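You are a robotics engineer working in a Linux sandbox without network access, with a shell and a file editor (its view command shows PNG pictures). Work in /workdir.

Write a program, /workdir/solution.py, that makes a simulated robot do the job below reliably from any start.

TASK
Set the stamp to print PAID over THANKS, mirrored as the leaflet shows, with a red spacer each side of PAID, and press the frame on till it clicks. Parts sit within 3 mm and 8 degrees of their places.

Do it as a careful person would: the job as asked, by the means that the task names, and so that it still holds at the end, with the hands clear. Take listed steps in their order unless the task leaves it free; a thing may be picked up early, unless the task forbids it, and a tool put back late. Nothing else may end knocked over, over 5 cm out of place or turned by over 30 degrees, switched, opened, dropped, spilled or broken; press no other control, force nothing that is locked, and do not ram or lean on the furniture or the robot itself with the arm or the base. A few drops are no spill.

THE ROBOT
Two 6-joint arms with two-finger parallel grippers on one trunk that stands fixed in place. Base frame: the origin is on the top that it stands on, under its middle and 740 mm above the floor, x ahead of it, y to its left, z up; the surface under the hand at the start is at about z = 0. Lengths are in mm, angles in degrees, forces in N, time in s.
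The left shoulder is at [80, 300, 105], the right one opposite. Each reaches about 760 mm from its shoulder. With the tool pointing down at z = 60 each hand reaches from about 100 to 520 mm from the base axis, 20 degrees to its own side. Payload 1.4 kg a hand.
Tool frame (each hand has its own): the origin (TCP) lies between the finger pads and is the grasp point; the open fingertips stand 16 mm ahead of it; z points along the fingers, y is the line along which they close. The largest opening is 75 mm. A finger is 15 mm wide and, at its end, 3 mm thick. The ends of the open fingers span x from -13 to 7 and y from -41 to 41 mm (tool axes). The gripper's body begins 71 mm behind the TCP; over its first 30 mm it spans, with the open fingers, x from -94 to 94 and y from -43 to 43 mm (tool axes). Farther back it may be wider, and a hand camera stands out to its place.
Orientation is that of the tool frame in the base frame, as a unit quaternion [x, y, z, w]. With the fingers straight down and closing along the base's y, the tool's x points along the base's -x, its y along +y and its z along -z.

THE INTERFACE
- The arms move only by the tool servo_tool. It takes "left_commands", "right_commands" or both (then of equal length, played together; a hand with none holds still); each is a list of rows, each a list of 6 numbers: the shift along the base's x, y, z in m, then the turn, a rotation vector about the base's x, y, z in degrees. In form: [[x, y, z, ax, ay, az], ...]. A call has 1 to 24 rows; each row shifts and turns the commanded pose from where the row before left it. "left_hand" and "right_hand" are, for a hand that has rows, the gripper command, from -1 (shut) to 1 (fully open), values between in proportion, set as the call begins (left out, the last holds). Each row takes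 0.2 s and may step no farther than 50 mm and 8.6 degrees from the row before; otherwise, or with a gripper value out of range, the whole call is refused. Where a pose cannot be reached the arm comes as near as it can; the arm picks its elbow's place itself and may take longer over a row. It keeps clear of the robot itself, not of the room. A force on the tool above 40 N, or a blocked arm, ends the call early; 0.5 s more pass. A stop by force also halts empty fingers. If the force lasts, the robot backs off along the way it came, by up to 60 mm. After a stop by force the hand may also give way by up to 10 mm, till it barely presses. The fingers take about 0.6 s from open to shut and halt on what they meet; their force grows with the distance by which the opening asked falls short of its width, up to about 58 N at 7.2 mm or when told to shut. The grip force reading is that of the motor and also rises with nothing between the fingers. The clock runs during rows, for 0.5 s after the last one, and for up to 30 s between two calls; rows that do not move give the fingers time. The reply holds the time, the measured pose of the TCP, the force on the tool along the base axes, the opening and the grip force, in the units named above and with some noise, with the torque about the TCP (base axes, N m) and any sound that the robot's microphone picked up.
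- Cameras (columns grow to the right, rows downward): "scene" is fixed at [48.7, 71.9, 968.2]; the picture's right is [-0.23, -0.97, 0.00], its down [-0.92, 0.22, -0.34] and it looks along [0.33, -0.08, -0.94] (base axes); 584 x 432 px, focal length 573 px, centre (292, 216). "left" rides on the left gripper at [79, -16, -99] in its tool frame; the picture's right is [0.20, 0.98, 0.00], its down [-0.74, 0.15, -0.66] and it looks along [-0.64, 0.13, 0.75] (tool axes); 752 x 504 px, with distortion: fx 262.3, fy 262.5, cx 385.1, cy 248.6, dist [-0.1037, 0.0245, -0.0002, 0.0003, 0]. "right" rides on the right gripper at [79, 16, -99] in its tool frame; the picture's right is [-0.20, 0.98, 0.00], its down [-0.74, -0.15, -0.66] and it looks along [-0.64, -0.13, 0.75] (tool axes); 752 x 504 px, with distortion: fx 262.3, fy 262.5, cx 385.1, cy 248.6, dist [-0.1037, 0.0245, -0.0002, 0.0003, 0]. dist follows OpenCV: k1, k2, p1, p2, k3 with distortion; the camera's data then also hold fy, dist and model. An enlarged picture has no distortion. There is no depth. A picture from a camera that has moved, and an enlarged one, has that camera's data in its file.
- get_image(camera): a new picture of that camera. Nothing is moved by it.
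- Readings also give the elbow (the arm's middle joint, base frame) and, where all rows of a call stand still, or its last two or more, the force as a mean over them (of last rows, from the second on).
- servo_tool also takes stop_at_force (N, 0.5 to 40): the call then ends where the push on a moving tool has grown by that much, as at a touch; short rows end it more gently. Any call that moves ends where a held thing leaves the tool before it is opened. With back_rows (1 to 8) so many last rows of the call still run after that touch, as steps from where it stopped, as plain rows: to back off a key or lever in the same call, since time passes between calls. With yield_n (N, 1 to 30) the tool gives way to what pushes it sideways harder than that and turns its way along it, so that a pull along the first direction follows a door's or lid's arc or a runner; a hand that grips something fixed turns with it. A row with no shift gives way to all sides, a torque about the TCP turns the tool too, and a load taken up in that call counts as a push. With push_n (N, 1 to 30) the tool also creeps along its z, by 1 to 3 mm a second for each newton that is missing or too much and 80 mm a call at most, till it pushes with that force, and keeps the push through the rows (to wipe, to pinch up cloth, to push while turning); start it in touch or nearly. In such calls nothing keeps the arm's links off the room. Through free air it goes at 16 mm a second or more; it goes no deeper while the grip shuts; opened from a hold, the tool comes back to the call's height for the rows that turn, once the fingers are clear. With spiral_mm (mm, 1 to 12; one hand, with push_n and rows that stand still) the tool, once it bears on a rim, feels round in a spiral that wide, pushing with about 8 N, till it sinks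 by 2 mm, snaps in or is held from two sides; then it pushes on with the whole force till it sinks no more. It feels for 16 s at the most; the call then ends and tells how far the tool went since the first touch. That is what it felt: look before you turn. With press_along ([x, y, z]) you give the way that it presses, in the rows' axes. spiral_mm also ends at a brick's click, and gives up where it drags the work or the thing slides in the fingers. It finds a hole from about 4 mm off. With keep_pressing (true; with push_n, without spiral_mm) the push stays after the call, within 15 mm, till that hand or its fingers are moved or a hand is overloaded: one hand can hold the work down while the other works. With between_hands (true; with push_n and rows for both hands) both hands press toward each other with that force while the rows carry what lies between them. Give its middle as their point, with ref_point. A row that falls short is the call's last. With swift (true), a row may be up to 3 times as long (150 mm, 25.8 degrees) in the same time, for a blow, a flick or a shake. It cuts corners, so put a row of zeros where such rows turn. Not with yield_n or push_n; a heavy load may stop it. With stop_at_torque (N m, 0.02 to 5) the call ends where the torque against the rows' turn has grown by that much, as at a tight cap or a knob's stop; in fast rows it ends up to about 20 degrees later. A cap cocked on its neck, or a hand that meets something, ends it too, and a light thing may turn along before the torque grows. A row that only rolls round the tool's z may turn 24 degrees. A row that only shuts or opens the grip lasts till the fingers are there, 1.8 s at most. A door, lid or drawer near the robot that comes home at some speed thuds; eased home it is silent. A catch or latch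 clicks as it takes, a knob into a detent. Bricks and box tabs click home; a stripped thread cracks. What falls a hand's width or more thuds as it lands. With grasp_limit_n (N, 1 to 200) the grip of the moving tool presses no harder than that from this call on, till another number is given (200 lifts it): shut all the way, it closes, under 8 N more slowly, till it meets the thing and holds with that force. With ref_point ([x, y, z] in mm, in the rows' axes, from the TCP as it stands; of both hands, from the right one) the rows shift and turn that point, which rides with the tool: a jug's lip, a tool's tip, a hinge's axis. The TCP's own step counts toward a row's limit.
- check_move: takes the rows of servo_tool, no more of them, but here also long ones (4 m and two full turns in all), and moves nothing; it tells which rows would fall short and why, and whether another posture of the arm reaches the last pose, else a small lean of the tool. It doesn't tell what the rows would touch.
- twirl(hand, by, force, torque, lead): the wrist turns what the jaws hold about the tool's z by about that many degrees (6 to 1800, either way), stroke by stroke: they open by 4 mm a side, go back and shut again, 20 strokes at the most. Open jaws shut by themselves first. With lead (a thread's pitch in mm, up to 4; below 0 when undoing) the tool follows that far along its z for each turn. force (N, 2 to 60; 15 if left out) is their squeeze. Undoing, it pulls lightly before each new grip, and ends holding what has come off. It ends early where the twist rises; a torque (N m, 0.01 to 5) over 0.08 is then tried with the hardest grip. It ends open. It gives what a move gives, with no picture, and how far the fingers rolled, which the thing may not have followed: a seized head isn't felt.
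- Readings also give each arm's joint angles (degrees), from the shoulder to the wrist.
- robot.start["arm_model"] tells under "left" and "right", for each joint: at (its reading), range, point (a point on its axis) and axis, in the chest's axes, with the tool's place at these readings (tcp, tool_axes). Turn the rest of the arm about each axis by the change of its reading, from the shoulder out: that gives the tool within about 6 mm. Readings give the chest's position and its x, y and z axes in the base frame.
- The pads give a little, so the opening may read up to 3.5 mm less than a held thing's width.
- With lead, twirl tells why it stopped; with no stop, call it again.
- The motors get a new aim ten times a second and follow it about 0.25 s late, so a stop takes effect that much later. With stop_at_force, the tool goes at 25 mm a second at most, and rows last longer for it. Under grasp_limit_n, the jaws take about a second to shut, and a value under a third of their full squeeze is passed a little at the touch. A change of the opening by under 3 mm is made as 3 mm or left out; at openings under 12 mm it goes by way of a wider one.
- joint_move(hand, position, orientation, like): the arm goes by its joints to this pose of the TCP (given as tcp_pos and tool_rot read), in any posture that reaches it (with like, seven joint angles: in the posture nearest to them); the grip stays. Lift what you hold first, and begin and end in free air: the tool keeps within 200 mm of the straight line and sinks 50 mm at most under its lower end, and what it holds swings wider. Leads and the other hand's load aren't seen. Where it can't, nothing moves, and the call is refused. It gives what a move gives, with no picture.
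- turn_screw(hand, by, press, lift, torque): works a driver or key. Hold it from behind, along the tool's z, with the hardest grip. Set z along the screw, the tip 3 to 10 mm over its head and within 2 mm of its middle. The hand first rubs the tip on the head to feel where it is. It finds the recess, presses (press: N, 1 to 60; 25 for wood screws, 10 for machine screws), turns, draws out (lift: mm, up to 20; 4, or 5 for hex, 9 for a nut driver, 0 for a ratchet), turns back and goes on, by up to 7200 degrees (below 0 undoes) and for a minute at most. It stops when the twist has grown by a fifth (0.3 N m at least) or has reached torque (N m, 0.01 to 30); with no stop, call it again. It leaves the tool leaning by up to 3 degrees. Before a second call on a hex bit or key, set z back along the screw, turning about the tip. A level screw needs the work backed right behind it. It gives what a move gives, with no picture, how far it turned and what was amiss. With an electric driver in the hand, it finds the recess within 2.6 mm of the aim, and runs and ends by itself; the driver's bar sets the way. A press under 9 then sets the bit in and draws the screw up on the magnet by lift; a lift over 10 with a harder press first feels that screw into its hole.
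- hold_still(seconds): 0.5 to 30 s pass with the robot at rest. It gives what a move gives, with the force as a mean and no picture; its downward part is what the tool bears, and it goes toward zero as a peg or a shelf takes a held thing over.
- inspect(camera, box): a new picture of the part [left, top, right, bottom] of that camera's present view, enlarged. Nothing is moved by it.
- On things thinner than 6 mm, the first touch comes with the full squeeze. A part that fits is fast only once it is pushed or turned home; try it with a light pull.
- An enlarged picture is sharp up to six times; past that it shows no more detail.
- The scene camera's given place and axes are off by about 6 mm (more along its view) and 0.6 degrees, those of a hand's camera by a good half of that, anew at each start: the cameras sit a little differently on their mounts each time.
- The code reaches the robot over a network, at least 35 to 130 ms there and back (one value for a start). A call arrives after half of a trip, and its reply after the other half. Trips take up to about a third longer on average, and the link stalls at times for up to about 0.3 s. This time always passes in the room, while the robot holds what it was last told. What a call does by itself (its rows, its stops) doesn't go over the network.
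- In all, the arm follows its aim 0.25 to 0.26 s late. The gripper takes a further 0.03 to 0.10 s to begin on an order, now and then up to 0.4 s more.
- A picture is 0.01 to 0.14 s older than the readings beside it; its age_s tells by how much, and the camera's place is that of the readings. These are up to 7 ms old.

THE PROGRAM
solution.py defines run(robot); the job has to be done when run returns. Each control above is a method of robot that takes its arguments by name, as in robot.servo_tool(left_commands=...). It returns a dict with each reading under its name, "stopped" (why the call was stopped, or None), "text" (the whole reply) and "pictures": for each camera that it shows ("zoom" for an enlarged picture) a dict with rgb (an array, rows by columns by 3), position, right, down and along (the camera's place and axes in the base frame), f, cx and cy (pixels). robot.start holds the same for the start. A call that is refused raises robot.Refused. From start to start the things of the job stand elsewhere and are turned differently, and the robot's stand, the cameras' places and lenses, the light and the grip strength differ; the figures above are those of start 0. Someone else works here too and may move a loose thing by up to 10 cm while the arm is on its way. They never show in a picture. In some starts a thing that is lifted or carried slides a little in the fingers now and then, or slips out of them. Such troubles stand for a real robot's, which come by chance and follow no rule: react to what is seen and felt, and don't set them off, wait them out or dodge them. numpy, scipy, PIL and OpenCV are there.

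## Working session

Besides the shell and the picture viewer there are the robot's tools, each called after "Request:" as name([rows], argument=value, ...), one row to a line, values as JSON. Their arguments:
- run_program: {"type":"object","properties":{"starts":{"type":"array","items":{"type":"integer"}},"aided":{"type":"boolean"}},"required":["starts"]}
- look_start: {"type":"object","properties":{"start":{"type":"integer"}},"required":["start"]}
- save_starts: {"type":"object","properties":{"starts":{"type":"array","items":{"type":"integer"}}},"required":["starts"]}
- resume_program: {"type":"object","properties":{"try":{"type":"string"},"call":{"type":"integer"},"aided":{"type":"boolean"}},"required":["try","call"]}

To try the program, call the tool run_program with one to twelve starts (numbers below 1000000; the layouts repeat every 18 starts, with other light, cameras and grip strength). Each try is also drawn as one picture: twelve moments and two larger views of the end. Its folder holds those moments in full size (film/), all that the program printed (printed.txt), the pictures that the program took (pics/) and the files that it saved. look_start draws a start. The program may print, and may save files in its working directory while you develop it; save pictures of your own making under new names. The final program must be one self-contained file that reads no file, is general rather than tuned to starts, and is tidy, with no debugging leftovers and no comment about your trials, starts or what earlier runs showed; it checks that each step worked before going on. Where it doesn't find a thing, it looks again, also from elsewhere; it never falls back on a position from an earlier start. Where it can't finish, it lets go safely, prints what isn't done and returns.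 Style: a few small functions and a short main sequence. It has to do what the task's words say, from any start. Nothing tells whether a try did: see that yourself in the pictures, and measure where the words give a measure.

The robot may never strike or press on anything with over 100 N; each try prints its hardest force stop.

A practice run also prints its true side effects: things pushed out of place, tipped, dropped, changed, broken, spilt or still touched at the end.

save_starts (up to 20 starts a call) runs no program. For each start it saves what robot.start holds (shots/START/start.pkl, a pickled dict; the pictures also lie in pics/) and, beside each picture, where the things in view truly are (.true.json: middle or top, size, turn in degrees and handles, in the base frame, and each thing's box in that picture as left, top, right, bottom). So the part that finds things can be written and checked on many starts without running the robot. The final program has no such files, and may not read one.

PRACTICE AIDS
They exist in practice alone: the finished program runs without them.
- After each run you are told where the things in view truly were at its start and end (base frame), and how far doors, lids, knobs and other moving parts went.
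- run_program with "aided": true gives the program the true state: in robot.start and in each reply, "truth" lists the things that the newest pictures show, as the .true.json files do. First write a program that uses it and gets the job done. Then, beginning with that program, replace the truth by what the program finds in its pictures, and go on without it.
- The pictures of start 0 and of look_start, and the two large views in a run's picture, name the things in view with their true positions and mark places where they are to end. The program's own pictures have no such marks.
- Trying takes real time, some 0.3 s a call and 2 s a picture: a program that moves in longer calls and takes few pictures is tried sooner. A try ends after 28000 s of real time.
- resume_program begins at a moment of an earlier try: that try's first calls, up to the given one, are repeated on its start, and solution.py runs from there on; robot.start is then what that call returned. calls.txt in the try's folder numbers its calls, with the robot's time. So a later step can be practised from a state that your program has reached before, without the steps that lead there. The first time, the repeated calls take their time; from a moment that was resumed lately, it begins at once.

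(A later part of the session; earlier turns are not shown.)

View /workdir/pics/m.png

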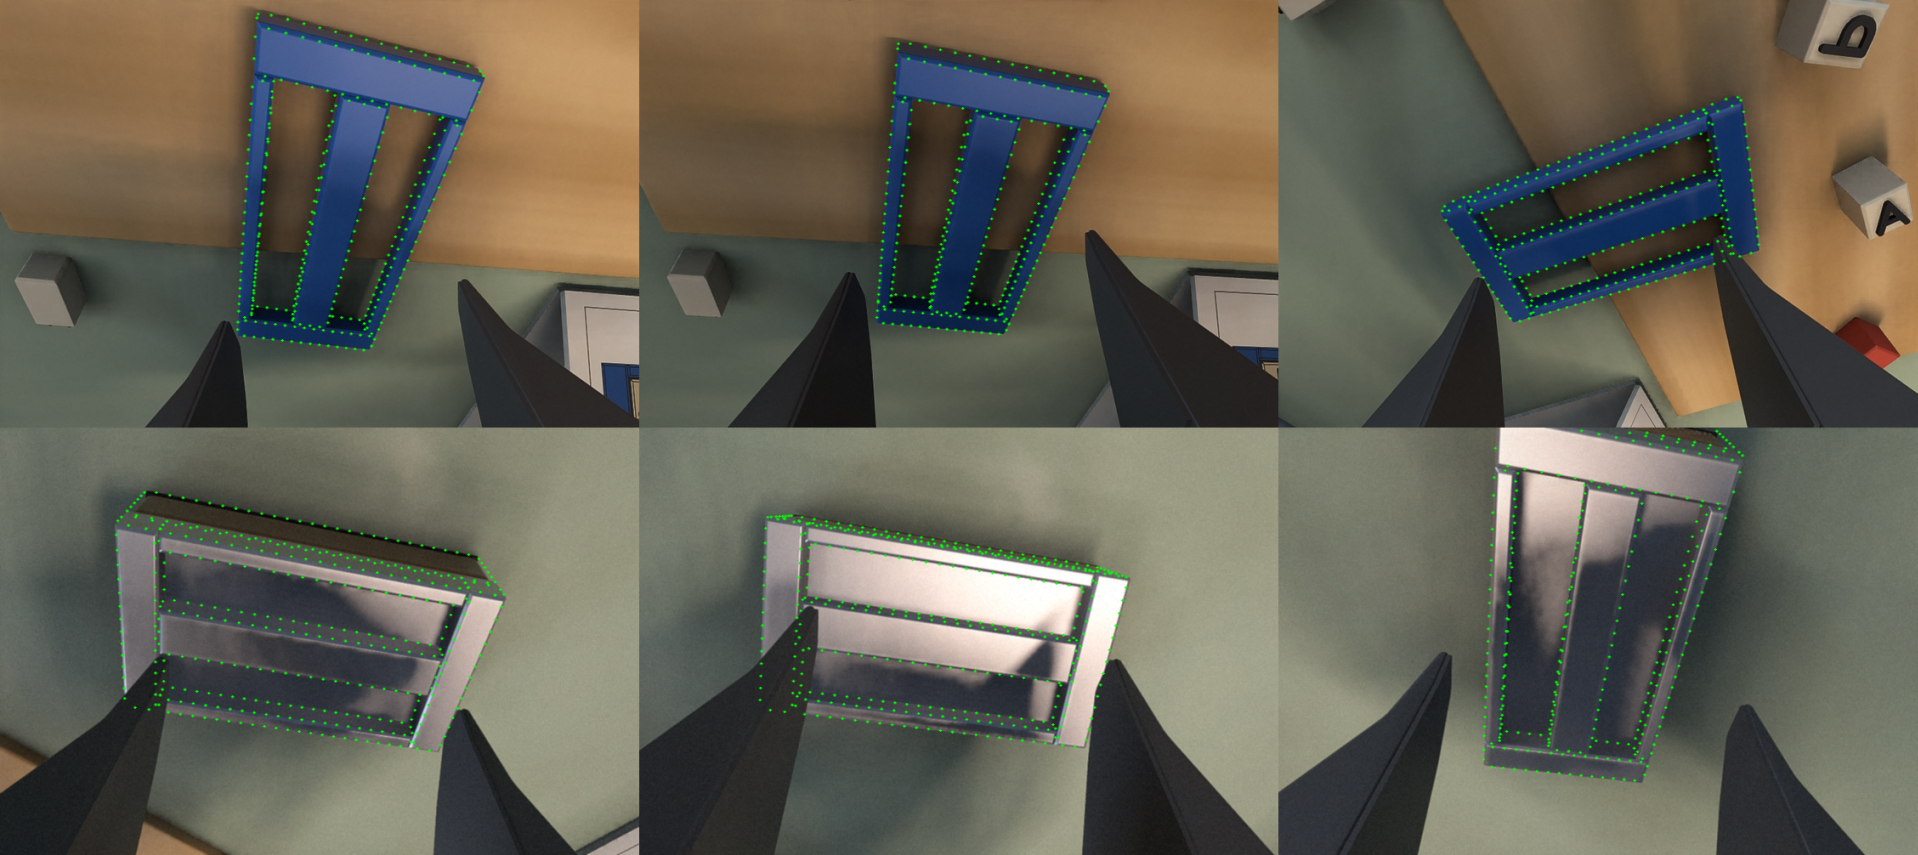

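```bash
cd /workdir; ls; ls src exp runs; wc -l src/*.py exp/*.py; cat src/a_geo.py
```

```text
exp
mont.py
pics
runs
shots
solution.py
src
start0
exp:
an1.py
an2.py
an3.py
base.py
camshift.pkl
col1.py
dev.py
head.py
keep.pkl
kin0.py
lay.py
obs7.pkl
rect1.py
sel.pkl
short.py
survey_sol.py
t1.py
t10.py
t11.py
t12.py
t13.py
t14.py
t15.py
t16.py
t2.py
t3.py
t4.py
t5.py
t6.py
t7.py
t8.py
t9.py
v1.py
vis0.py

runs:
002_start0
003_start4
004_start0
004_start10
005_start10
006_start1
007_start0
007_start1
007_start12
007_start13
007_start14
007_start17
007_start2
007_start5
007_start7
007_start9
008_start2
009_start5

src:
a_geo.py
b_shapes.py
c_vision.py
   65 src/a_geo.py
   90 src/b_shapes.py
  163 src/c_vision.py
   21 exp/an1.py
   23 exp/an2.py
   18 exp/an3.py
   33 exp/base.py
    9 exp/col1.py
   23 exp/dev.py
   76 exp/head.py
   49 exp/kin0.py
   13 exp/lay.py
   35 exp/rect1.py
    6 exp/short.py
   84 exp/survey_sol.py
    4 exp/t1.py
   18 exp/t10.py
   32 exp/t11.py
   30 exp/t12.py
   24 exp/t13.py
   21 exp/t14.py
   19 exp/t15.py
   23 exp/t16.py
   22 exp/t2.py
    8 exp/t3.py
   10 exp/t4.py
    6 exp/t5.py
   30 exp/t6.py
   22 exp/t7.py
   12 exp/t8.py
   13 exp/t9.py
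   93 exp/v1.py
   73 exp/vis0.py
 1168 total
import cv2
import numpy as np
from numpy.linalg import inv, norm

# ---------------------------------------------------------------- geometry (mm, degrees)


def rot(x=0.0, y=0.0, z=0.0):
    """The rotation with this rotation vector."""
    return cv2.Rodrigues(np.radians([x, y, z], dtype=float))[0]


def rotvec(R):
    return np.degrees(cv2.Rodrigues(np.array(R[:3, :3]))[0][:, 0])


def pose(p=(0, 0, 0), R=np.eye(3)):
    T = np.eye(4)
    T[:3, :3], T[:3, 3] = R, p
    return T


def turn(x=0.0, y=0.0, z=0.0):
    return pose(R=rot(x, y, z))


def apply(T, points):
    return np.asarray(points, float) @ T[:3, :3].T + T[:3, 3]


def nudge(T, d):
    return T @ pose(d[:3], rot(*d[3:]))


def offset(A, B):
    """Shift and turn from pose A to pose B, in A's axes."""
    M = inv(A) @ B
    return np.r_[M[:3, 3], rotvec(M)]


def unit(v):
    return v / (norm(v, axis=-1, keepdims=True) + 1e-9)


def heading(v):
    return np.degrees(np.arctan2(v[1], v[0]))


def aligning(a, b):
    """The least rotation that takes direction a to direction b."""
    axis = np.cross(a, b)
    return rot(*unit(axis) * np.degrees(np.arctan2(norm(axis), np.dot(a, b))))


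def box(x, y, z):
    """A box from its ranges, as rows of least and greatest corner."""
    return np.sort(np.array([x, y, z], float).T, axis=0)


def hidden(points, eye, boxes):
    """Which points one of the boxes hides from the eye."""
    ray = (eye - points + 1e-9)[:, None]
    a, b = ((boxes[:, 0] + .1) - points[:, None]) / ray, ((boxes[:, 1] - .1) - points[:, None]) / ray
    return (np.maximum(np.minimum(a, b).max(2), 0) < np.minimum(np.maximum(a, b).min(2), 1)).any(1)
```

```bash
cd /workdir; cat src/b_shapes.py; cat src/c_vision.py
```

```text
# ---------------------------------------------------------------- the parts

SPACER, UNREAD, MOUNT, FRAME = "spacer", "unread block", "mount", "frame"
BEND = [(np.sin(a), np.cos(a)) for a in np.radians(np.arange(0, 181, 30))]
S_HALF = [(0, 0), (1.5, .35), (2.8, 1.2), (3.35, 2.5), (2.9, 3.8), (1.6, 4.7), (0, 5), (-1.8, 4.6), (-3.1, 3.4)]
GLYPHS = {  # middle lines of the 2 mm strokes, mirrored, as seen on an upright block
    "P": [[(3.2, -5), (3.2, 5)] + [(-.5 - 3 * s, 2.15 + 2.85 * c) for s, c in BEND] + [(3.2, -.7)]],
    "A": [[(-4, -5), (0, 5), (4, -5)], [(-2.7, -1.8), (2.7, -1.8)]],
    "I": [[(0, -5), (0, 5)]],
    "D": [[(3.6, -5), (3.6, 5)] + [(.8 - 4.45 * s, 5 * c) for s, c in BEND] + [(3.6, -5)]],
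    "T": [[(-4, 5), (4, 5)], [(0, -5), (0, 5)]],
    "H": [[(-3.5, -5), (-3.5, 5)], [(3.5, -5), (3.5, 5)], [(-3.5, 0), (3.5, 0)]],
    "N": [[(-3.4, 5), (-3.4, -5), (3.4, 5), (3.4, -5)]],
    "K": [[(3.2, -5), (3.2, 5)], [(-3.3, 5), (3.2, -1.2)], [(-3.8, -5), (.9, .9)]],
    "S": [S_HALF, [(-x, -y) for x, y in S_HALF]],
    "L": [[(3.1, 5), (3.1, -5), (-3.3, -5)]],
    "E": [[(-3.2, 5), (3.4, 5), (3.4, -5), (-3.2, -5)], [(-2.3, 0), (3.4, 0)]],
}
X, Y, Z = np.eye(3)


def strokes(letter):
    return np.array([pair for line in GLYPHS.get(letter, []) for pair in zip(line, line[1:])], float)


def stroke_distance(points, letter):
    a, b = strokes(letter).transpose(1, 0, 2)
    d = points[..., None, :2] - a
    t = np.clip((d * (b - a)).sum(-1) / ((b - a) ** 2).sum(-1), 0, 1)
    return norm(d - t[..., None] * (b - a), axis=-1).min(-1)


def along(a, b, step):
    """The middles of equal parts of a line, and one part as a vector."""
    n = max(1, round(norm(b - a) / step))
    return [(a + (b - a) * (i + .5) / n, (b - a) / n) for i in range(n)]


def box_edges(corners, step, bevel):
    """Edge samples of a box with bevelled ends: place, run, two lines, three face normals."""
    axes = np.eye(3)
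    for i, j, k in ((0, 1, 2), (1, 2, 0), (2, 0, 1)):
        for a, b in ((0, 0), (0, 1), (1, 0), (1, 1)):
            base = axes[j] * corners[a, j] + axes[k] * corners[b, k]
            one, other, cut = axes[j] * (2 * a - 1), axes[k] * (2 * b - 1), bevel * (i < 2)
            for p, run in along(base + axes[i] * (corners[0, i] + 1), base + axes[i] * (corners[1, i] - 1), step):
                yield p, run, p - cut * other, p - cut * one, one, one + other, other


def glyph_edges(letter, step):
    """Edge samples, as in box_edges, of the raised letter."""
    for a, b in strokes(letter):
        for p, run in along(np.r_[a, 14], np.r_[b, 14], step):
            for side in (np.cross(unit(run), Z), np.cross(Z, unit(run))):
                if stroke_distance(p + 1.6 * side, letter) > 1.4:
                    yield p + side - Z, run, p + side, p + side - 2 * Z, Z, side, 0 * Z


class Shape:
    """The edges of a part made of boxes."""

    def __init__(self, boxes, step, bevel=1.0, letter=None):
        self.boxes = np.array(boxes)
        self.rows = np.array([e for b in boxes for e in box_edges(b, step, bevel)] + list(glyph_edges(letter, step)))
        self.radius = norm(self.boxes, axis=2).max()

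    def edges(self, eye):
        """What the eye sees: places, runs, the two lines of each edge and how plain each line is."""
        rows = self.rows[~hidden(self.rows[:, 0], eye, self.boxes)]
        front = (((eye - rows[:, :1]) * rows[:, 4:]).sum(2) > 0).astype(int)
        weight = np.array([0, 1, .35])[front[:, :2] + front[:, 1:]]
        seen = weight.any(1)
        return rows[seen, 0], rows[seen, 1], rows[seen, 2:4], weight[seen]


def lattice(length, rail, bar, z):
    """The two end bars, two rails and middle bar that both the mount and the frame have."""
    return [box((-length, length), (-bar, bar), z)] + [
        b for s in (-1, 1) for b in (box((s * length, s * 54), (-29, 29), z),
                                     box((-length, length), (s * rail, s * 29), z))]


SHAPES = {name: Shape([box((-7, 7), (-8, 8), (-12, 12))], 1.6, letter=name) for name in [*GLYPHS, UNREAD]}
SHAPES[SPACER] = Shape([box((-7, 7), (-8, 8), (-10.5, 10.5))], 1.6)
SHAPES[MOUNT] = Shape(lattice(43.1, 23.95, 7.15, (-9, 0)) + [box((-54, 54), (-29, 29), (-35, -9))], 4, .85)
SHAPES[FRAME] = Shape(lattice(43.1, 23.95, 7.15, (-4.5, 4.5)), 4, .85)
GRID = np.stack(np.meshgrid(np.arange(-9, 9.1, .5), np.arange(-9, 9.1, .5), [13]), -1)[:, :, 0]
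TEMPLATES = {name: np.clip(1.7 - stroke_distance(GRID[5:-5, 6:-6], name), 0, 1).astype("f4") for name in GLYPHS}


# ---------------------------------------------------------------- seeing


class View:
    """A hand camera's picture, with the camera's place."""

    def __init__(self, picture, shift=(0, 0, 0)):
        axes = np.array([picture["right"], picture["down"], picture["along"]]).T
        self.T = pose(np.add(picture["position"], shift), rot(*rotvec(axes)))
        self.eye, self.to_camera = self.T[:3, 3], inv(self.T)
        self.f = np.array([picture["f"], picture.get("fy", picture["f"])])
        self.centre = np.array([picture["cx"], picture["cy"]]) - .5
        self.k1, self.k2 = picture.get("dist", (0, 0))[:2]
        self.size = np.array(picture["rgb"].shape[1::-1])
        r, g, b = cv2.split(np.log(cv2.GaussianBlur(picture["rgb"].astype("f4"), (0, 0), .8) + 12))
        self.image = cv2.merge([g, 3 * ((r + b) / 2 - g), r - b])  # brightness, lack of green, warmth
        self.screens = []  # (pose, boxes) of what stands in the way

    def pixels(self, points):
        q = apply(self.to_camera, points)
        x = q[..., :2] / np.maximum(q[..., 2:], 1)
        r = np.minimum((x * x).sum(-1, keepdims=True), 5)
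        return self.centre + self.f * x * (1 + self.k1 * r + self.k2 * r * r)

    def scale(self, point):
        """Pixels a millimetre at this point."""
        return norm(self.pixels(point + self.T[:3, 0]) - self.pixels(point))

    def sample(self, uv, image=None):
        image = self.image if image is None else image
        values = cv2.remap(image, uv.reshape(len(uv), -1, 2).astype("f4"), None, cv2.INTER_LINEAR,
                           borderMode=cv2.BORDER_REPLICATE)
        return values.reshape(uv.shape[:-1] + image.shape[2:])

    def shows(self, points):
        uv = self.pixels(points)
        seen = ((uv > 3) & (uv < self.size - 4)).all(-1)
        for T, boxes in self.screens:
            seen &= ~hidden(apply(inv(T), points), apply(inv(T), self.eye), boxes)
        return seen


def edge_peaks(view, lines, weight, run, normal, spread):
    """Offsets along the normals at which the picture has an edge, with their strengths."""
    steps, half = np.linspace(-3 * spread - 1, 3 * spread + 1, 33), max(1, spread / 3)
    across = (steps[:, None] + [-half, half])[:, :, None, None] * normal[:, None, None, None, None]
    lengthwise = np.linspace(-.5, .5, 7)[:, None] * run[:, None, None, None, None]
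    colour = view.sample(view.pixels(lines)[:, :, None, None, None] + across + lengthwise).mean(4)
    contrast = np.sqrt(norm(colour[:, :, :, 1] - colour[:, :, :, 0], axis=3) + .02) - .2
    g = np.maximum((contrast * weight[..., None]).sum(1), 0)
    left, mid, right = g[:, :-2], g[:, 1:-1], g[:, 2:]
    between = np.clip((right - left) / (2 * (2 * mid - left - right) + 1e-9), -.5, .5) * (steps[1] - steps[0])
    return steps[1:-1] + between, (mid / (g.max(1, keepdims=True) + .05)) ** 2 * ((mid > left) & (mid >= right))


def fit(view, shape, T, spreads=(.6, .4, .25, .15), slack=(10, 10, 10, 4, 4, 4)):
    """Pull a pose onto the picture's edges. Gives the pose and the share of edges that were found."""
    start, prior, share = T, np.diag(1 / np.square(slack)), 0
    for spread in spreads:
        spread = max(spread * view.scale(T[:3, 3]), .6)
        points, runs, lines, weight = shape.edges(apply(inv(T), view.eye))
        seen = view.shows(apply(T, points))
        if seen.mean() < .25:
            return T, 0
        points, runs, lines, weight = points[seen], runs[seen], lines[seen], weight[seen]
        uv = view.pixels(apply(T, points))
        run = view.pixels(apply(T, points + runs)) - uv
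        normal = unit(run[:, ::-1] * [-1, 1])
        J = np.stack([((view.pixels(apply(nudge(T, e / 100), points)) - uv) * normal).sum(1) * 100
                      for e in np.eye(6)], 1)
        places, strength = edge_peaks(view, apply(T, lines), weight, run, normal, spread)
        worth = weight.max(1) * norm(run, axis=1) / norm(run, axis=1).mean()
        step = np.zeros(6)
        for _ in range(5):
            w = strength * np.exp(-.5 * ((places - (J @ step)[:, None]) / spread) ** 2)
            aim, found = (w * places).sum(1) / (w.sum(1) + 1e-9), w.sum(1) / (w.sum(1) + .15)
            k = found * worth / (2 * spread ** 2)
            step = np.linalg.solve(J.T @ (J * k[:, None]) + prior, J.T @ (k * aim) + prior @ offset(T, start))
        T, share = nudge(T, step), np.average(found, weights=worth) / .85
    return T, share


def search(view, shape, poses, reach, cell):
    """Slide each pose across the picture to where its edges agree best. The best come first."""
    centre = poses[0][:3, 3]
    pitch, mid = view.scale(centre) * cell, view.pixels(centre)
    r = int(reach / cell)
    n = int(1.4 * shape.radius / cell) + r
    ticks = np.arange(-n, n + 1) * pitch
    crop = view.sample(mid + np.stack(np.meshgrid(ticks, ticks), -1), cv2.GaussianBlur(view.image, (0, 0), pitch / 2))
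    gx, gy = cv2.Sobel(crop, -1, 1, 0) / 4, cv2.Sobel(crop, -1, 0, 1) / 4
    layers = []
    for a in np.arange(12) * np.pi / 12:
        c, s = float(np.cos(a)), float(np.sin(a))
        edge = np.maximum(norm(gx * c + gy * s, axis=2) - norm(gy * c - gx * s, axis=2), 0)
        layers.append(cv2.GaussianBlur(edge / (edge + .1), (0, 0), .8))
    windows = np.lib.stride_tricks.sliding_window_view(np.array(layers), (2 * r + 1, 2 * r + 1), (1, 2))
    results = []
    for T in poses:
        _, runs, lines, weight = shape.edges(apply(inv(T), view.eye))
        points = lines[np.arange(len(lines)), weight.argmax(1)]
        uv = view.pixels(apply(T, points))
        run = view.pixels(apply(T, points + runs)) - uv
        layer = np.rint(np.arctan2(run[:, 0], -run[:, 1]) * 12 / np.pi).astype(int) % 12
        u, v = np.clip(np.rint((uv - mid) / pitch).astype(int) + n - r, 0, 2 * (n - r)).T
        worth = (weight.max(1) * norm(run, axis=1)).astype("f4")
        scores = np.tensordot(worth / worth.sum(), windows[layer, v, u], 1)
        row, column = np.unravel_index(scores.argmax(), scores.shape)
        results.append((scores.max(), pose(view.T[:3, :2] @ [column - r, row - r] * cell) @ T))
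    return [T for _, T in sorted(results, key=lambda result: -result[0])]


def ink_map(view, point):
    """How much darker than their surroundings strokes of a letter's width are."""
    width = int(3.2 * view.scale(point)) * 2 + 1
    return cv2.morphologyEx(view.image[..., 0], cv2.MORPH_BLACKHAT, np.ones((width, width), "u1"))


def read_letter(view, ink, T):
    """The letter on the block's +z end: agreement, name and the pose in which it is upright."""
    results = []
    for quarter in range(4):
        turned = T @ turn(z=90 * quarter)
        face = view.sample(view.pixels(apply(turned, GRID)), ink)
        for name, template in TEMPLATES.items():
            _, score, _, (u, v) = cv2.minMaxLoc(cv2.matchTemplate(face, template, cv2.TM_CCOEFF_NORMED))
            results.append((score * min(1, face.std() / .12), name, turned @ pose(((u - 6) / 2, (v - 5) / 2, 0))))
    return max(results, key=lambda result: result[0])


def name_block(view, ink, T):
    """Work out what a box-shaped fit is. Gives a score, the name and the pose."""
    T = T if (view.eye - T[:3, 3]) @ T[:3, 2] > 0 else T @ turn(x=180)
    eye = unit(apply(inv(T), view.eye))
    agreement, name, upright = read_letter(view, ink, T)
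    results = []
    if agreement > .55 and eye[2] > .3:
        upright, share = fit(view, SHAPES[name], upright)
        results.append((share + read_letter(view, ink, upright)[0] - .8, name, upright))
    T, share = fit(view, SHAPES[UNREAD], T, (.25, .15))
    end = GRID[10:-10, 10:-10]
    sides = [(end * [1, 2, 0] + [0, 0, 7 * np.sign(eye[0])])[..., [2, 0, 1]],
             (end * [1, 2, 0] + [0, 0, 8 * np.sign(eye[1])])[..., [0, 2, 1]]]
    on_end, on_side = (np.percentile(view.sample(view.pixels(apply(T, p)), ink), 85)
                       for p in (end, sides[int(abs(eye[1]) > abs(eye[0]))]))
    doubt = .05 + .3 * (on_side > .25) + .15 * (abs(T[2, 2]) > .5)
    return results + [(share - doubt, UNREAD, T if on_end > .3 else T @ turn(x=180))]


def resting_poses(view, point, rests, yaws, scales=(1, .94, 1.06)):
    return [pose(view.eye + (point - view.eye) * s, rot(z=yaw) @ rest) for s in scales for rest in rests for yaw in yaws]


def identify(view, point, red):
    """The block near this point: a score, its name and its pose."""
    shape, ink, results = SHAPES[SPACER if red else UNREAD], ink_map(view, point), []
    for rests in ([np.eye(3)], [rot(x=90), rot(y=90)]):
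        for T in search(view, shape, resting_poses(view, point, rests, range(0, 180, 10)), 9, .7)[:4]:
            T, share = fit(view, shape, T)
            results += [(share, SPACER, T)] if red else name_block(view, ink, T)
    return max(results, key=lambda result: result[0])
```

```bash
cd /workdir; cat exp/dev.py; echo ------; cat exp/head.py; echo -----; cat exp/base.py; echo ------; cat exp/t12.py; echo -----; cat exp/t11.py; echo ----; cat exp/lay.py
```

```text
import pickle,glob,time,sys
import numpy as np
np.set_printoptions(suppress=True,precision=2,linewidth=200)
for f in sorted(glob.glob('/workdir/src/[a-y]_*.py')): exec(compile(open(f).read(),f,'exec'))
def dec(c):
    c=dict(c)
    if c['rgb'].ndim<3: c['rgb']=np.ascontiguousarray(cv2.imdecode(c['rgb'],1)[...,::-1])
    return c
def load(run): return pickle.load(open(f'/workdir/runs/{run}/log.pkl','rb'))
def mkview(c):
    c=dec(c); v=View(c); v.rgb=c['rgb']; return v
def draw(v,name,T,im=None,k=1,col=(0,255,0)):
    im=cv2.resize(v.rgb[...,::-1],None,fx=k,fy=k,interpolation=cv2.INTER_CUBIC) if im is None else im
    P,D,L,w=(SHAPES[name] if isinstance(name,str) else name).edges(apply(inv(T),v.eye)); P=L[np.arange(len(L)),w.argmax(1)]; P=apply(T,P); P=P[v.shows(P)]
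    for p in (v.pixels(P)+.5)*k-.5: cv2.circle(im,(int(p[0]*16),int(p[1]*16)),16,col,-1,cv2.LINE_AA,4)
    return im
def sheet(ims,c,f='/workdir/pics/m.png',s=1):
    h=max(i.shape[0] for i in ims);w=max(i.shape[1] for i in ims)
    ims=[cv2.copyMakeBorder(i,0,h-i.shape[0],0,w-i.shape[1],0) for i in ims]
    while len(ims)%c: ims.append(ims[0]*0)
    cv2.imwrite(f,cv2.resize(np.vstack([np.hstack(ims[i:i+c]) for i in range(0,len(ims),c)]),None,fx=s,fy=s,interpolation=cv2.INTER_AREA))
def tname(t):
    n=t['name']; return SPACER if 'spacer' in n else n[7].upper() if n.startswith('letter') else MOUNT if 'mount' in n else FRAME if 'frame' in n else None
------
import numpy as np, pickle, cv2
from scipy.spatial.transform import Rotation as Rot
D=Rot.from_quat([0,1,0,0])
def ori(yaw,pitch=0,roll=0):
    return Rot.from_euler('z',yaw,degrees=True)*Rot.from_euler('y',pitch,degrees=True)*Rot.from_euler('x',roll,degrees=True)*D
LOG=[]
class Bot:
    def __init__(s,robot):
        s.r=robot; s.st=robot.start
        s.cmd={h:(np.array(s.st[h+'_tcp_pos']),Rot.from_quat(s.st[h+'_tool_rot'])) for h in('left','right')}
        s.log('start',robot.start)
    def log(s,kind,r,**kw):
        e={k:v for k,v in r.items() if k not in('pictures',)}
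        e['pics']={c:{k:(cv2.imencode('.png',v[...,::-1])[1] if k=='rgb' else v) for k,v in p.items()} for c,p in r.get('pictures',{}).items()}
        e['kind']=kind; e['state']={k:v for k,v in s.st.items() if k not in('pictures','truth','arm_model','text')}; e.update(kw); LOG.append(e)
    def servo(s,hand,rows,**kw):
        r=s.r.servo_tool(**{hand+'_commands':[[float(x) for x in row] for row in rows]},**kw); s.st=r; s.log('servo',r,hand=hand,rows=rows); return r
    def go(s,hand,p,R=None,grip=None,step=30,frm='read',**kw):
        p0=np.array(s.st[hand+'_tcp_pos']); R0=Rot.from_quat(s.st[hand+'_tool_rot'])
        d=np.array(p)-p0
        rv=np.zeros(3) if R is None else (R*R0.inv()).as_rotvec(degrees=True)
        n=int(max(1,np.ceil(np.linalg.norm(d)/step),np.ceil(np.linalg.norm(rv)/8)))
        rows=[list(d/n/1000)+list(rv/n)]*n
        while rows:
            if grip is not None: kw[hand+'_hand']=grip
            r=s.servo(hand,rows[:24],**kw); rows=rows[24:]
        return r
    def img(s,cam,**kw):
        r=s.r.get_image(camera=cam); s.log('img',r,cam=cam,**kw); return r
    def zoom(s,cam,box,**kw):
        r=s.r.inspect(camera=cam,box=[int(x) for x in box]); s.log('zoom',r,cam=cam,**kw); return r
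    def save(s):
        pickle.dump(LOG,open('log.pkl','wb'))
import numpy as np, cv2
def pose(p=(0,0,0),R=np.eye(3)):
    T=np.eye(4);T[:3,:3]=R;T[:3,3]=p;return T
def rot(v): return cv2.Rodrigues(np.radians(np.array(v,float)))[0]
def rv(R): return np.degrees(cv2.Rodrigues(np.array(R[:3,:3]))[0][:,0])
DOWN=np.diag([-1.,1,-1])
def tool(p,yaw,lean=0,side=0): return pose(p,rot([0,0,yaw])@rot([0,lean,0])@rot([side,0,0])@DOWN)
class Kin:
    def __init__(s,start,hand):
        m=start['arm_model'][hand]; s.idx=[i for i,a in enumerate(m['axis']) if any(a)]
        ch=pose(start['chest position'],np.array(start['chest axes']).T)
        s.ax=np.array(m['axis'])[s.idx]@ch[:3,:3].T; s.ax/=np.linalg.norm(s.ax,axis=1,keepdims=True)
        s.pt=np.array(m['point'])[s.idx]@ch[:3,:3].T+ch[:3,3]; s.q0=np.array(m['at'])[s.idx]; s.lim=np.array(m['range'])[s.idx]
        s.T0=ch@pose(m['tcp'],rot(rv(np.array(m['tool_axes']).T)))
    def fk(s,q,jac=False):
        T=np.eye(4);A=[];P=[]
        for a,p,d in zip(s.ax,s.pt,q-s.q0):
            A.append(T[:3,:3]@a);P.append(T[:3,:3]@p+T[:3,3]); R=rot(a*d); T=T@pose(p-R@p,R)
        T=T@s.T0
        if not jac: return T
        A=np.array(A); return T,np.vstack([np.radians(np.cross(A,T[:3,3]-np.array(P))).T,A.T])
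    def ik(s,G,margin=3):
        w=G[:3,3]-44*G[:3,0]-165*G[:3,2]-s.pt[0]; az=np.degrees(np.arctan2(w[1],w[0])); yaw=np.degrees(np.arctan2(-G[0,1],G[1,1])); sg=s.ax[0,2]
        q=np.array([sg*az,15,90,70,90,-sg*((yaw-az+180)%360-180)])
        for i in range(15):
            T,J=s.fk(q,True); e=np.r_[G[:3,3]-T[:3,3],rv(G[:3,:3]@T[:3,:3].T)]
            if abs(e).max()<.05: break
            d=np.linalg.solve(J.T@J+1e-3*np.eye(6),J.T@e); q=q+d*min(1,25/abs(d).max())
        else: return None,-99
        return q,min((q-s.lim[:,0]).min(),(s.lim[:,1]-q).min())
def jmove(b,k,hand,G,grip=None):
    q0=np.array(b.st[hand+'_joint angles'])[k.idx]; q1,m=k.ik(G)
    if m<0: print('unreach',hand,G[:3,3]); return False
    for n in range(1,80):
        Ts=[k.fk(q0+(q1-q0)*t) for t in np.linspace(0,1,n+1)]
        rows=np.array([np.r_[(B[:3,3]-A[:3,3])/1000,rv(B[:3,:3]@A[:3,:3].T)] for A,B in zip(Ts,Ts[1:])])
        if np.linalg.norm(rows[:,:3],axis=1).max()<.04 and np.linalg.norm(rows[:,3:],axis=1).max()<8: break
    for i in range(0,n,24): b.servo(hand,rows[i:i+24].tolist())
    print(hand,np.round(G[:3,3]),np.round(b.st[hand+'_tcp_pos']-G[:3,3],1),b.st['stopped'])
    return True
def polar(hand,r,az,z,lean=0,roll=0):
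    y0=300 if hand=='left' else -300
    return pose([60+r*np.cos(np.radians(az)),y0+r*np.sin(np.radians(az)),z],rot([0,0,az])@rot([0,lean,0])@rot([0,0,roll])@DOWN)
-----
import numpy as np, pickle, cv2
from scipy.spatial.transform import Rotation as Rot
D=Rot.from_quat([0,1,0,0])
def ori(yaw,pitch=0,roll=0):
    return Rot.from_euler('z',yaw,degrees=True)*Rot.from_euler('y',pitch,degrees=True)*Rot.from_euler('x',roll,degrees=True)*D
LOG=[]
class Bot:
    def __init__(s,robot):
        s.r=robot; s.st=robot.start
        s.cmd={h:(np.array(s.st[h+'_tcp_pos']),Rot.from_quat(s.st[h+'_tool_rot'])) for h in('left','right')}
        s.log('start',robot.start)
    def log(s,kind,r,**kw):
        e={k:v for k,v in r.items() if k not in('pictures',)}
        e['pics']={c:{k:(cv2.imencode('.png',v[...,::-1])[1] if k=='rgb' else v) for k,v in p.items()} for c,p in r.get('pictures',{}).items()}
        e['kind']=kind; e['state']={k:v for k,v in s.st.items() if k not in('pictures','truth','arm_model','text')}; e.update(kw); LOG.append(e)
    def servo(s,hand,rows,**kw):
        r=s.r.servo_tool(**{hand+'_commands':[[float(x) for x in row] for row in rows]},**kw); s.st=r; s.log('servo',r,hand=hand,rows=rows); return r
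    def go(s,hand,p,R=None,grip=None,step=30,frm='read',**kw):
        p0=np.array(s.st[hand+'_tcp_pos']); R0=Rot.from_quat(s.st[hand+'_tool_rot'])
        d=np.array(p)-p0
        rv=np.zeros(3) if R is None else (R*R0.inv()).as_rotvec(degrees=True)
        n=int(max(1,np.ceil(np.linalg.norm(d)/step),np.ceil(np.linalg.norm(rv)/8)))
        rows=[list(d/n/1000)+list(rv/n)]*n
        while rows:
            if grip is not None: kw[hand+'_hand']=grip
            r=s.servo(hand,rows[:24],**kw); rows=rows[24:]
        return r
    def img(s,cam,**kw):
        r=s.r.get_image(camera=cam); s.log('img',r,cam=cam,**kw); return r
    def zoom(s,cam,box,**kw):
        r=s.r.inspect(camera=cam,box=[int(x) for x in box]); s.log('zoom',r,cam=cam,**kw); return r
    def save(s):
        pickle.dump(LOG,open('log.pkl','wb'))
------
from t11 import *
out={};ims=[]
def apex2(v,p,light):
    c=v.pixels(p); k=v.scale(p); t=np.arange(-12,12.01,.1)*k
    uv=c+np.stack(np.meshgrid(t,t),-1); g=v.sample(uv,light)
    m=(g<(np.percentile(g,3)+np.median(g))/2).astype('u1')
    n,lab,st,_=cv2.connectedComponentsWithStats(m); i=1+st[1:,4].argmax(); top=st[i,1]
    return uv[top:top+12][lab[top:top+12]==i].mean(0)
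for s in(0,1,2,5,7,9,12,13,14,17):
    L=load(f'007_start{s}')
    for h in('left','right'):
        E=[e for e in L if e['kind']=='zoom' and e['cam']==h]; V=[mkview(e['pics']['zoom']) for e in E]
        res=[]
        for sub in(V,V[::2],V[1::2]):
            light=np.exp(np.max([v.image[...,0] for v in sub],0))
            v=V[0];e=E[0]; G=toolT(e['state'],h); gap=e['state'][h+'_finger_gap']
            tips=[np.array([6.5,sg*(gap/2+1.6),15]) for sg in(-1,1)]
            A=[];b=[];ap=[]
            for t in tips:
                a=apex2(v,apply(G,t),light); ap.append(a)
                d=ray(v,a); M=np.eye(3)-np.outer(d,d); A.append(M@G[:3,:3]); b.append(M@(apply(G,t)-v.eye))
            x,r=np.linalg.lstsq(np.vstack(A),np.concatenate(b),rcond=None)[:2]; res.append(np.r_[x,r])
            if sub is V:
                im=cv2.cvtColor(np.clip(light,0,255).astype('u1'),cv2.COLOR_GRAY2BGR)
                for a,t in zip(ap,tips): cv2.circle(im,tuple(a.round().astype(int)),1,(0,0,255),-1); cv2.circle(im,tuple(v.pixels(apply(G,t)).round().astype(int)),2,(0,255,0),-1)
                ims.append(im[350:,150:630])
        print(s,h,gap,*res); out[s,h]=res[0][:3]
for h in('left','right'):
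    a=np.array([v for k,v in out.items() if k[1]==h]); print(a.mean(0),a.std(0))
pickle.dump(out,open('camshift.pkl','wb')); sheet(ims,4)
-----
from dev import *
# finger apex in start pictures: camera offset statistics
def toolT(st,h):
    from scipy.spatial.transform import Rotation as R
    return pose(st[h+'_tcp_pos'],R.from_quat(st[h+'_tool_rot']).as_matrix())
def apex(v,p):
    c=v.pixels(p); k=v.scale(p); t=np.arange(-9,9.01,.1)*k
    uv=c+np.stack(np.meshgrid(t,t),-1); g=v.sample(uv)[...,0]
    lo,hi=np.percentile(g,3),np.median(g[:30]); m=(g<(lo+hi)/2+.1).astype('u1')
    n,lab,st,_=cv2.connectedComponentsWithStats(m); i=1+st[1:,4].argmax(); top=st[i,1]
    return uv[top:top+10][lab[top:top+10]==i].mean(0)
def ray(v,uv):
    x0=(uv-v.centre)/v.f; x=x0
    for _ in range(10): r=x@x; x=x0/(1+v.k1*r+v.k2*r*r)
    return unit(v.T[:3,:3]@np.r_[x,1])
if __name__=='__main__':
  out={}
  for s in(0,1,2,5,7,9,12,13,14,17):
    L=load(f'007_start{s}')
    for h in('left','right'):
        res=[]
        for e in L:
            if e['kind']!='zoom' or e['cam']!=h: continue
            v=mkview(e['pics']['zoom']); G=toolT(e['state'],h); gap=e['state'][h+'_finger_gap']
            tips=[np.array([6.5,sg*(gap/2+1.6),15]) for sg in(-1,1)]
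            A=[];b=[]
            for t in tips:
                d=ray(v,apex(v,apply(G,t))); M=np.eye(3)-np.outer(d,d); A.append(M@G[:3,:3]); b.append(M@(apply(G,t)-v.eye))
            x,r=np.linalg.lstsq(np.vstack(A),np.concatenate(b),rcond=None)[:2]; res.append(np.r_[x,r])
        res=np.array(res); print(s,h,np.median(res,0),np.median(abs(res-np.median(res,0)),0),apply(inv(G),v.eye)); out[s,h]=np.median(res,0)[:3]
  print(np.mean(list(out.values()),0),np.std(list(out.values()),0))
  pickle.dump(out,open('camshift.pkl','wb'))
----
import pickle,json,glob,numpy as np
for s in range(18):
    T={}
    for c in('left','scene','right'):
        for t in json.load(open(f'shots/{s}/pics/000_{c}.true.json'))['things']:
            T[(t['name'],tuple(t['centre']))]=t
    for d in glob.glob(f'runs/*_start{s}/log.pkl'):
        for e in pickle.load(open(d,'rb')):
            for t in e.get('truth',[]) or []:
                k=[k for k in T if k[0]==t['name'] and np.linalg.norm(np.array(k[1])-t['centre'])<8]
                if not k: T[(t['name'],tuple(t['centre']))]=t
    def nm(n): return n.replace('letter ','').replace(' block','').replace('blank spacer','_').replace('stamp mount','MT').replace('type frame','FR').replace('type board','BD')[:4].upper()
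    print(s,' '.join(f"{nm(k[0])}({k[1][0]:.0f},{k[1][1]:.0f}{'*' if t['tilt']>45 and 'leaf' not in k[0] else ''}{',%d'%t['yaw'] if len(nm(k[0]))>1 else ''})" for k,t in sorted(T.items())))
```

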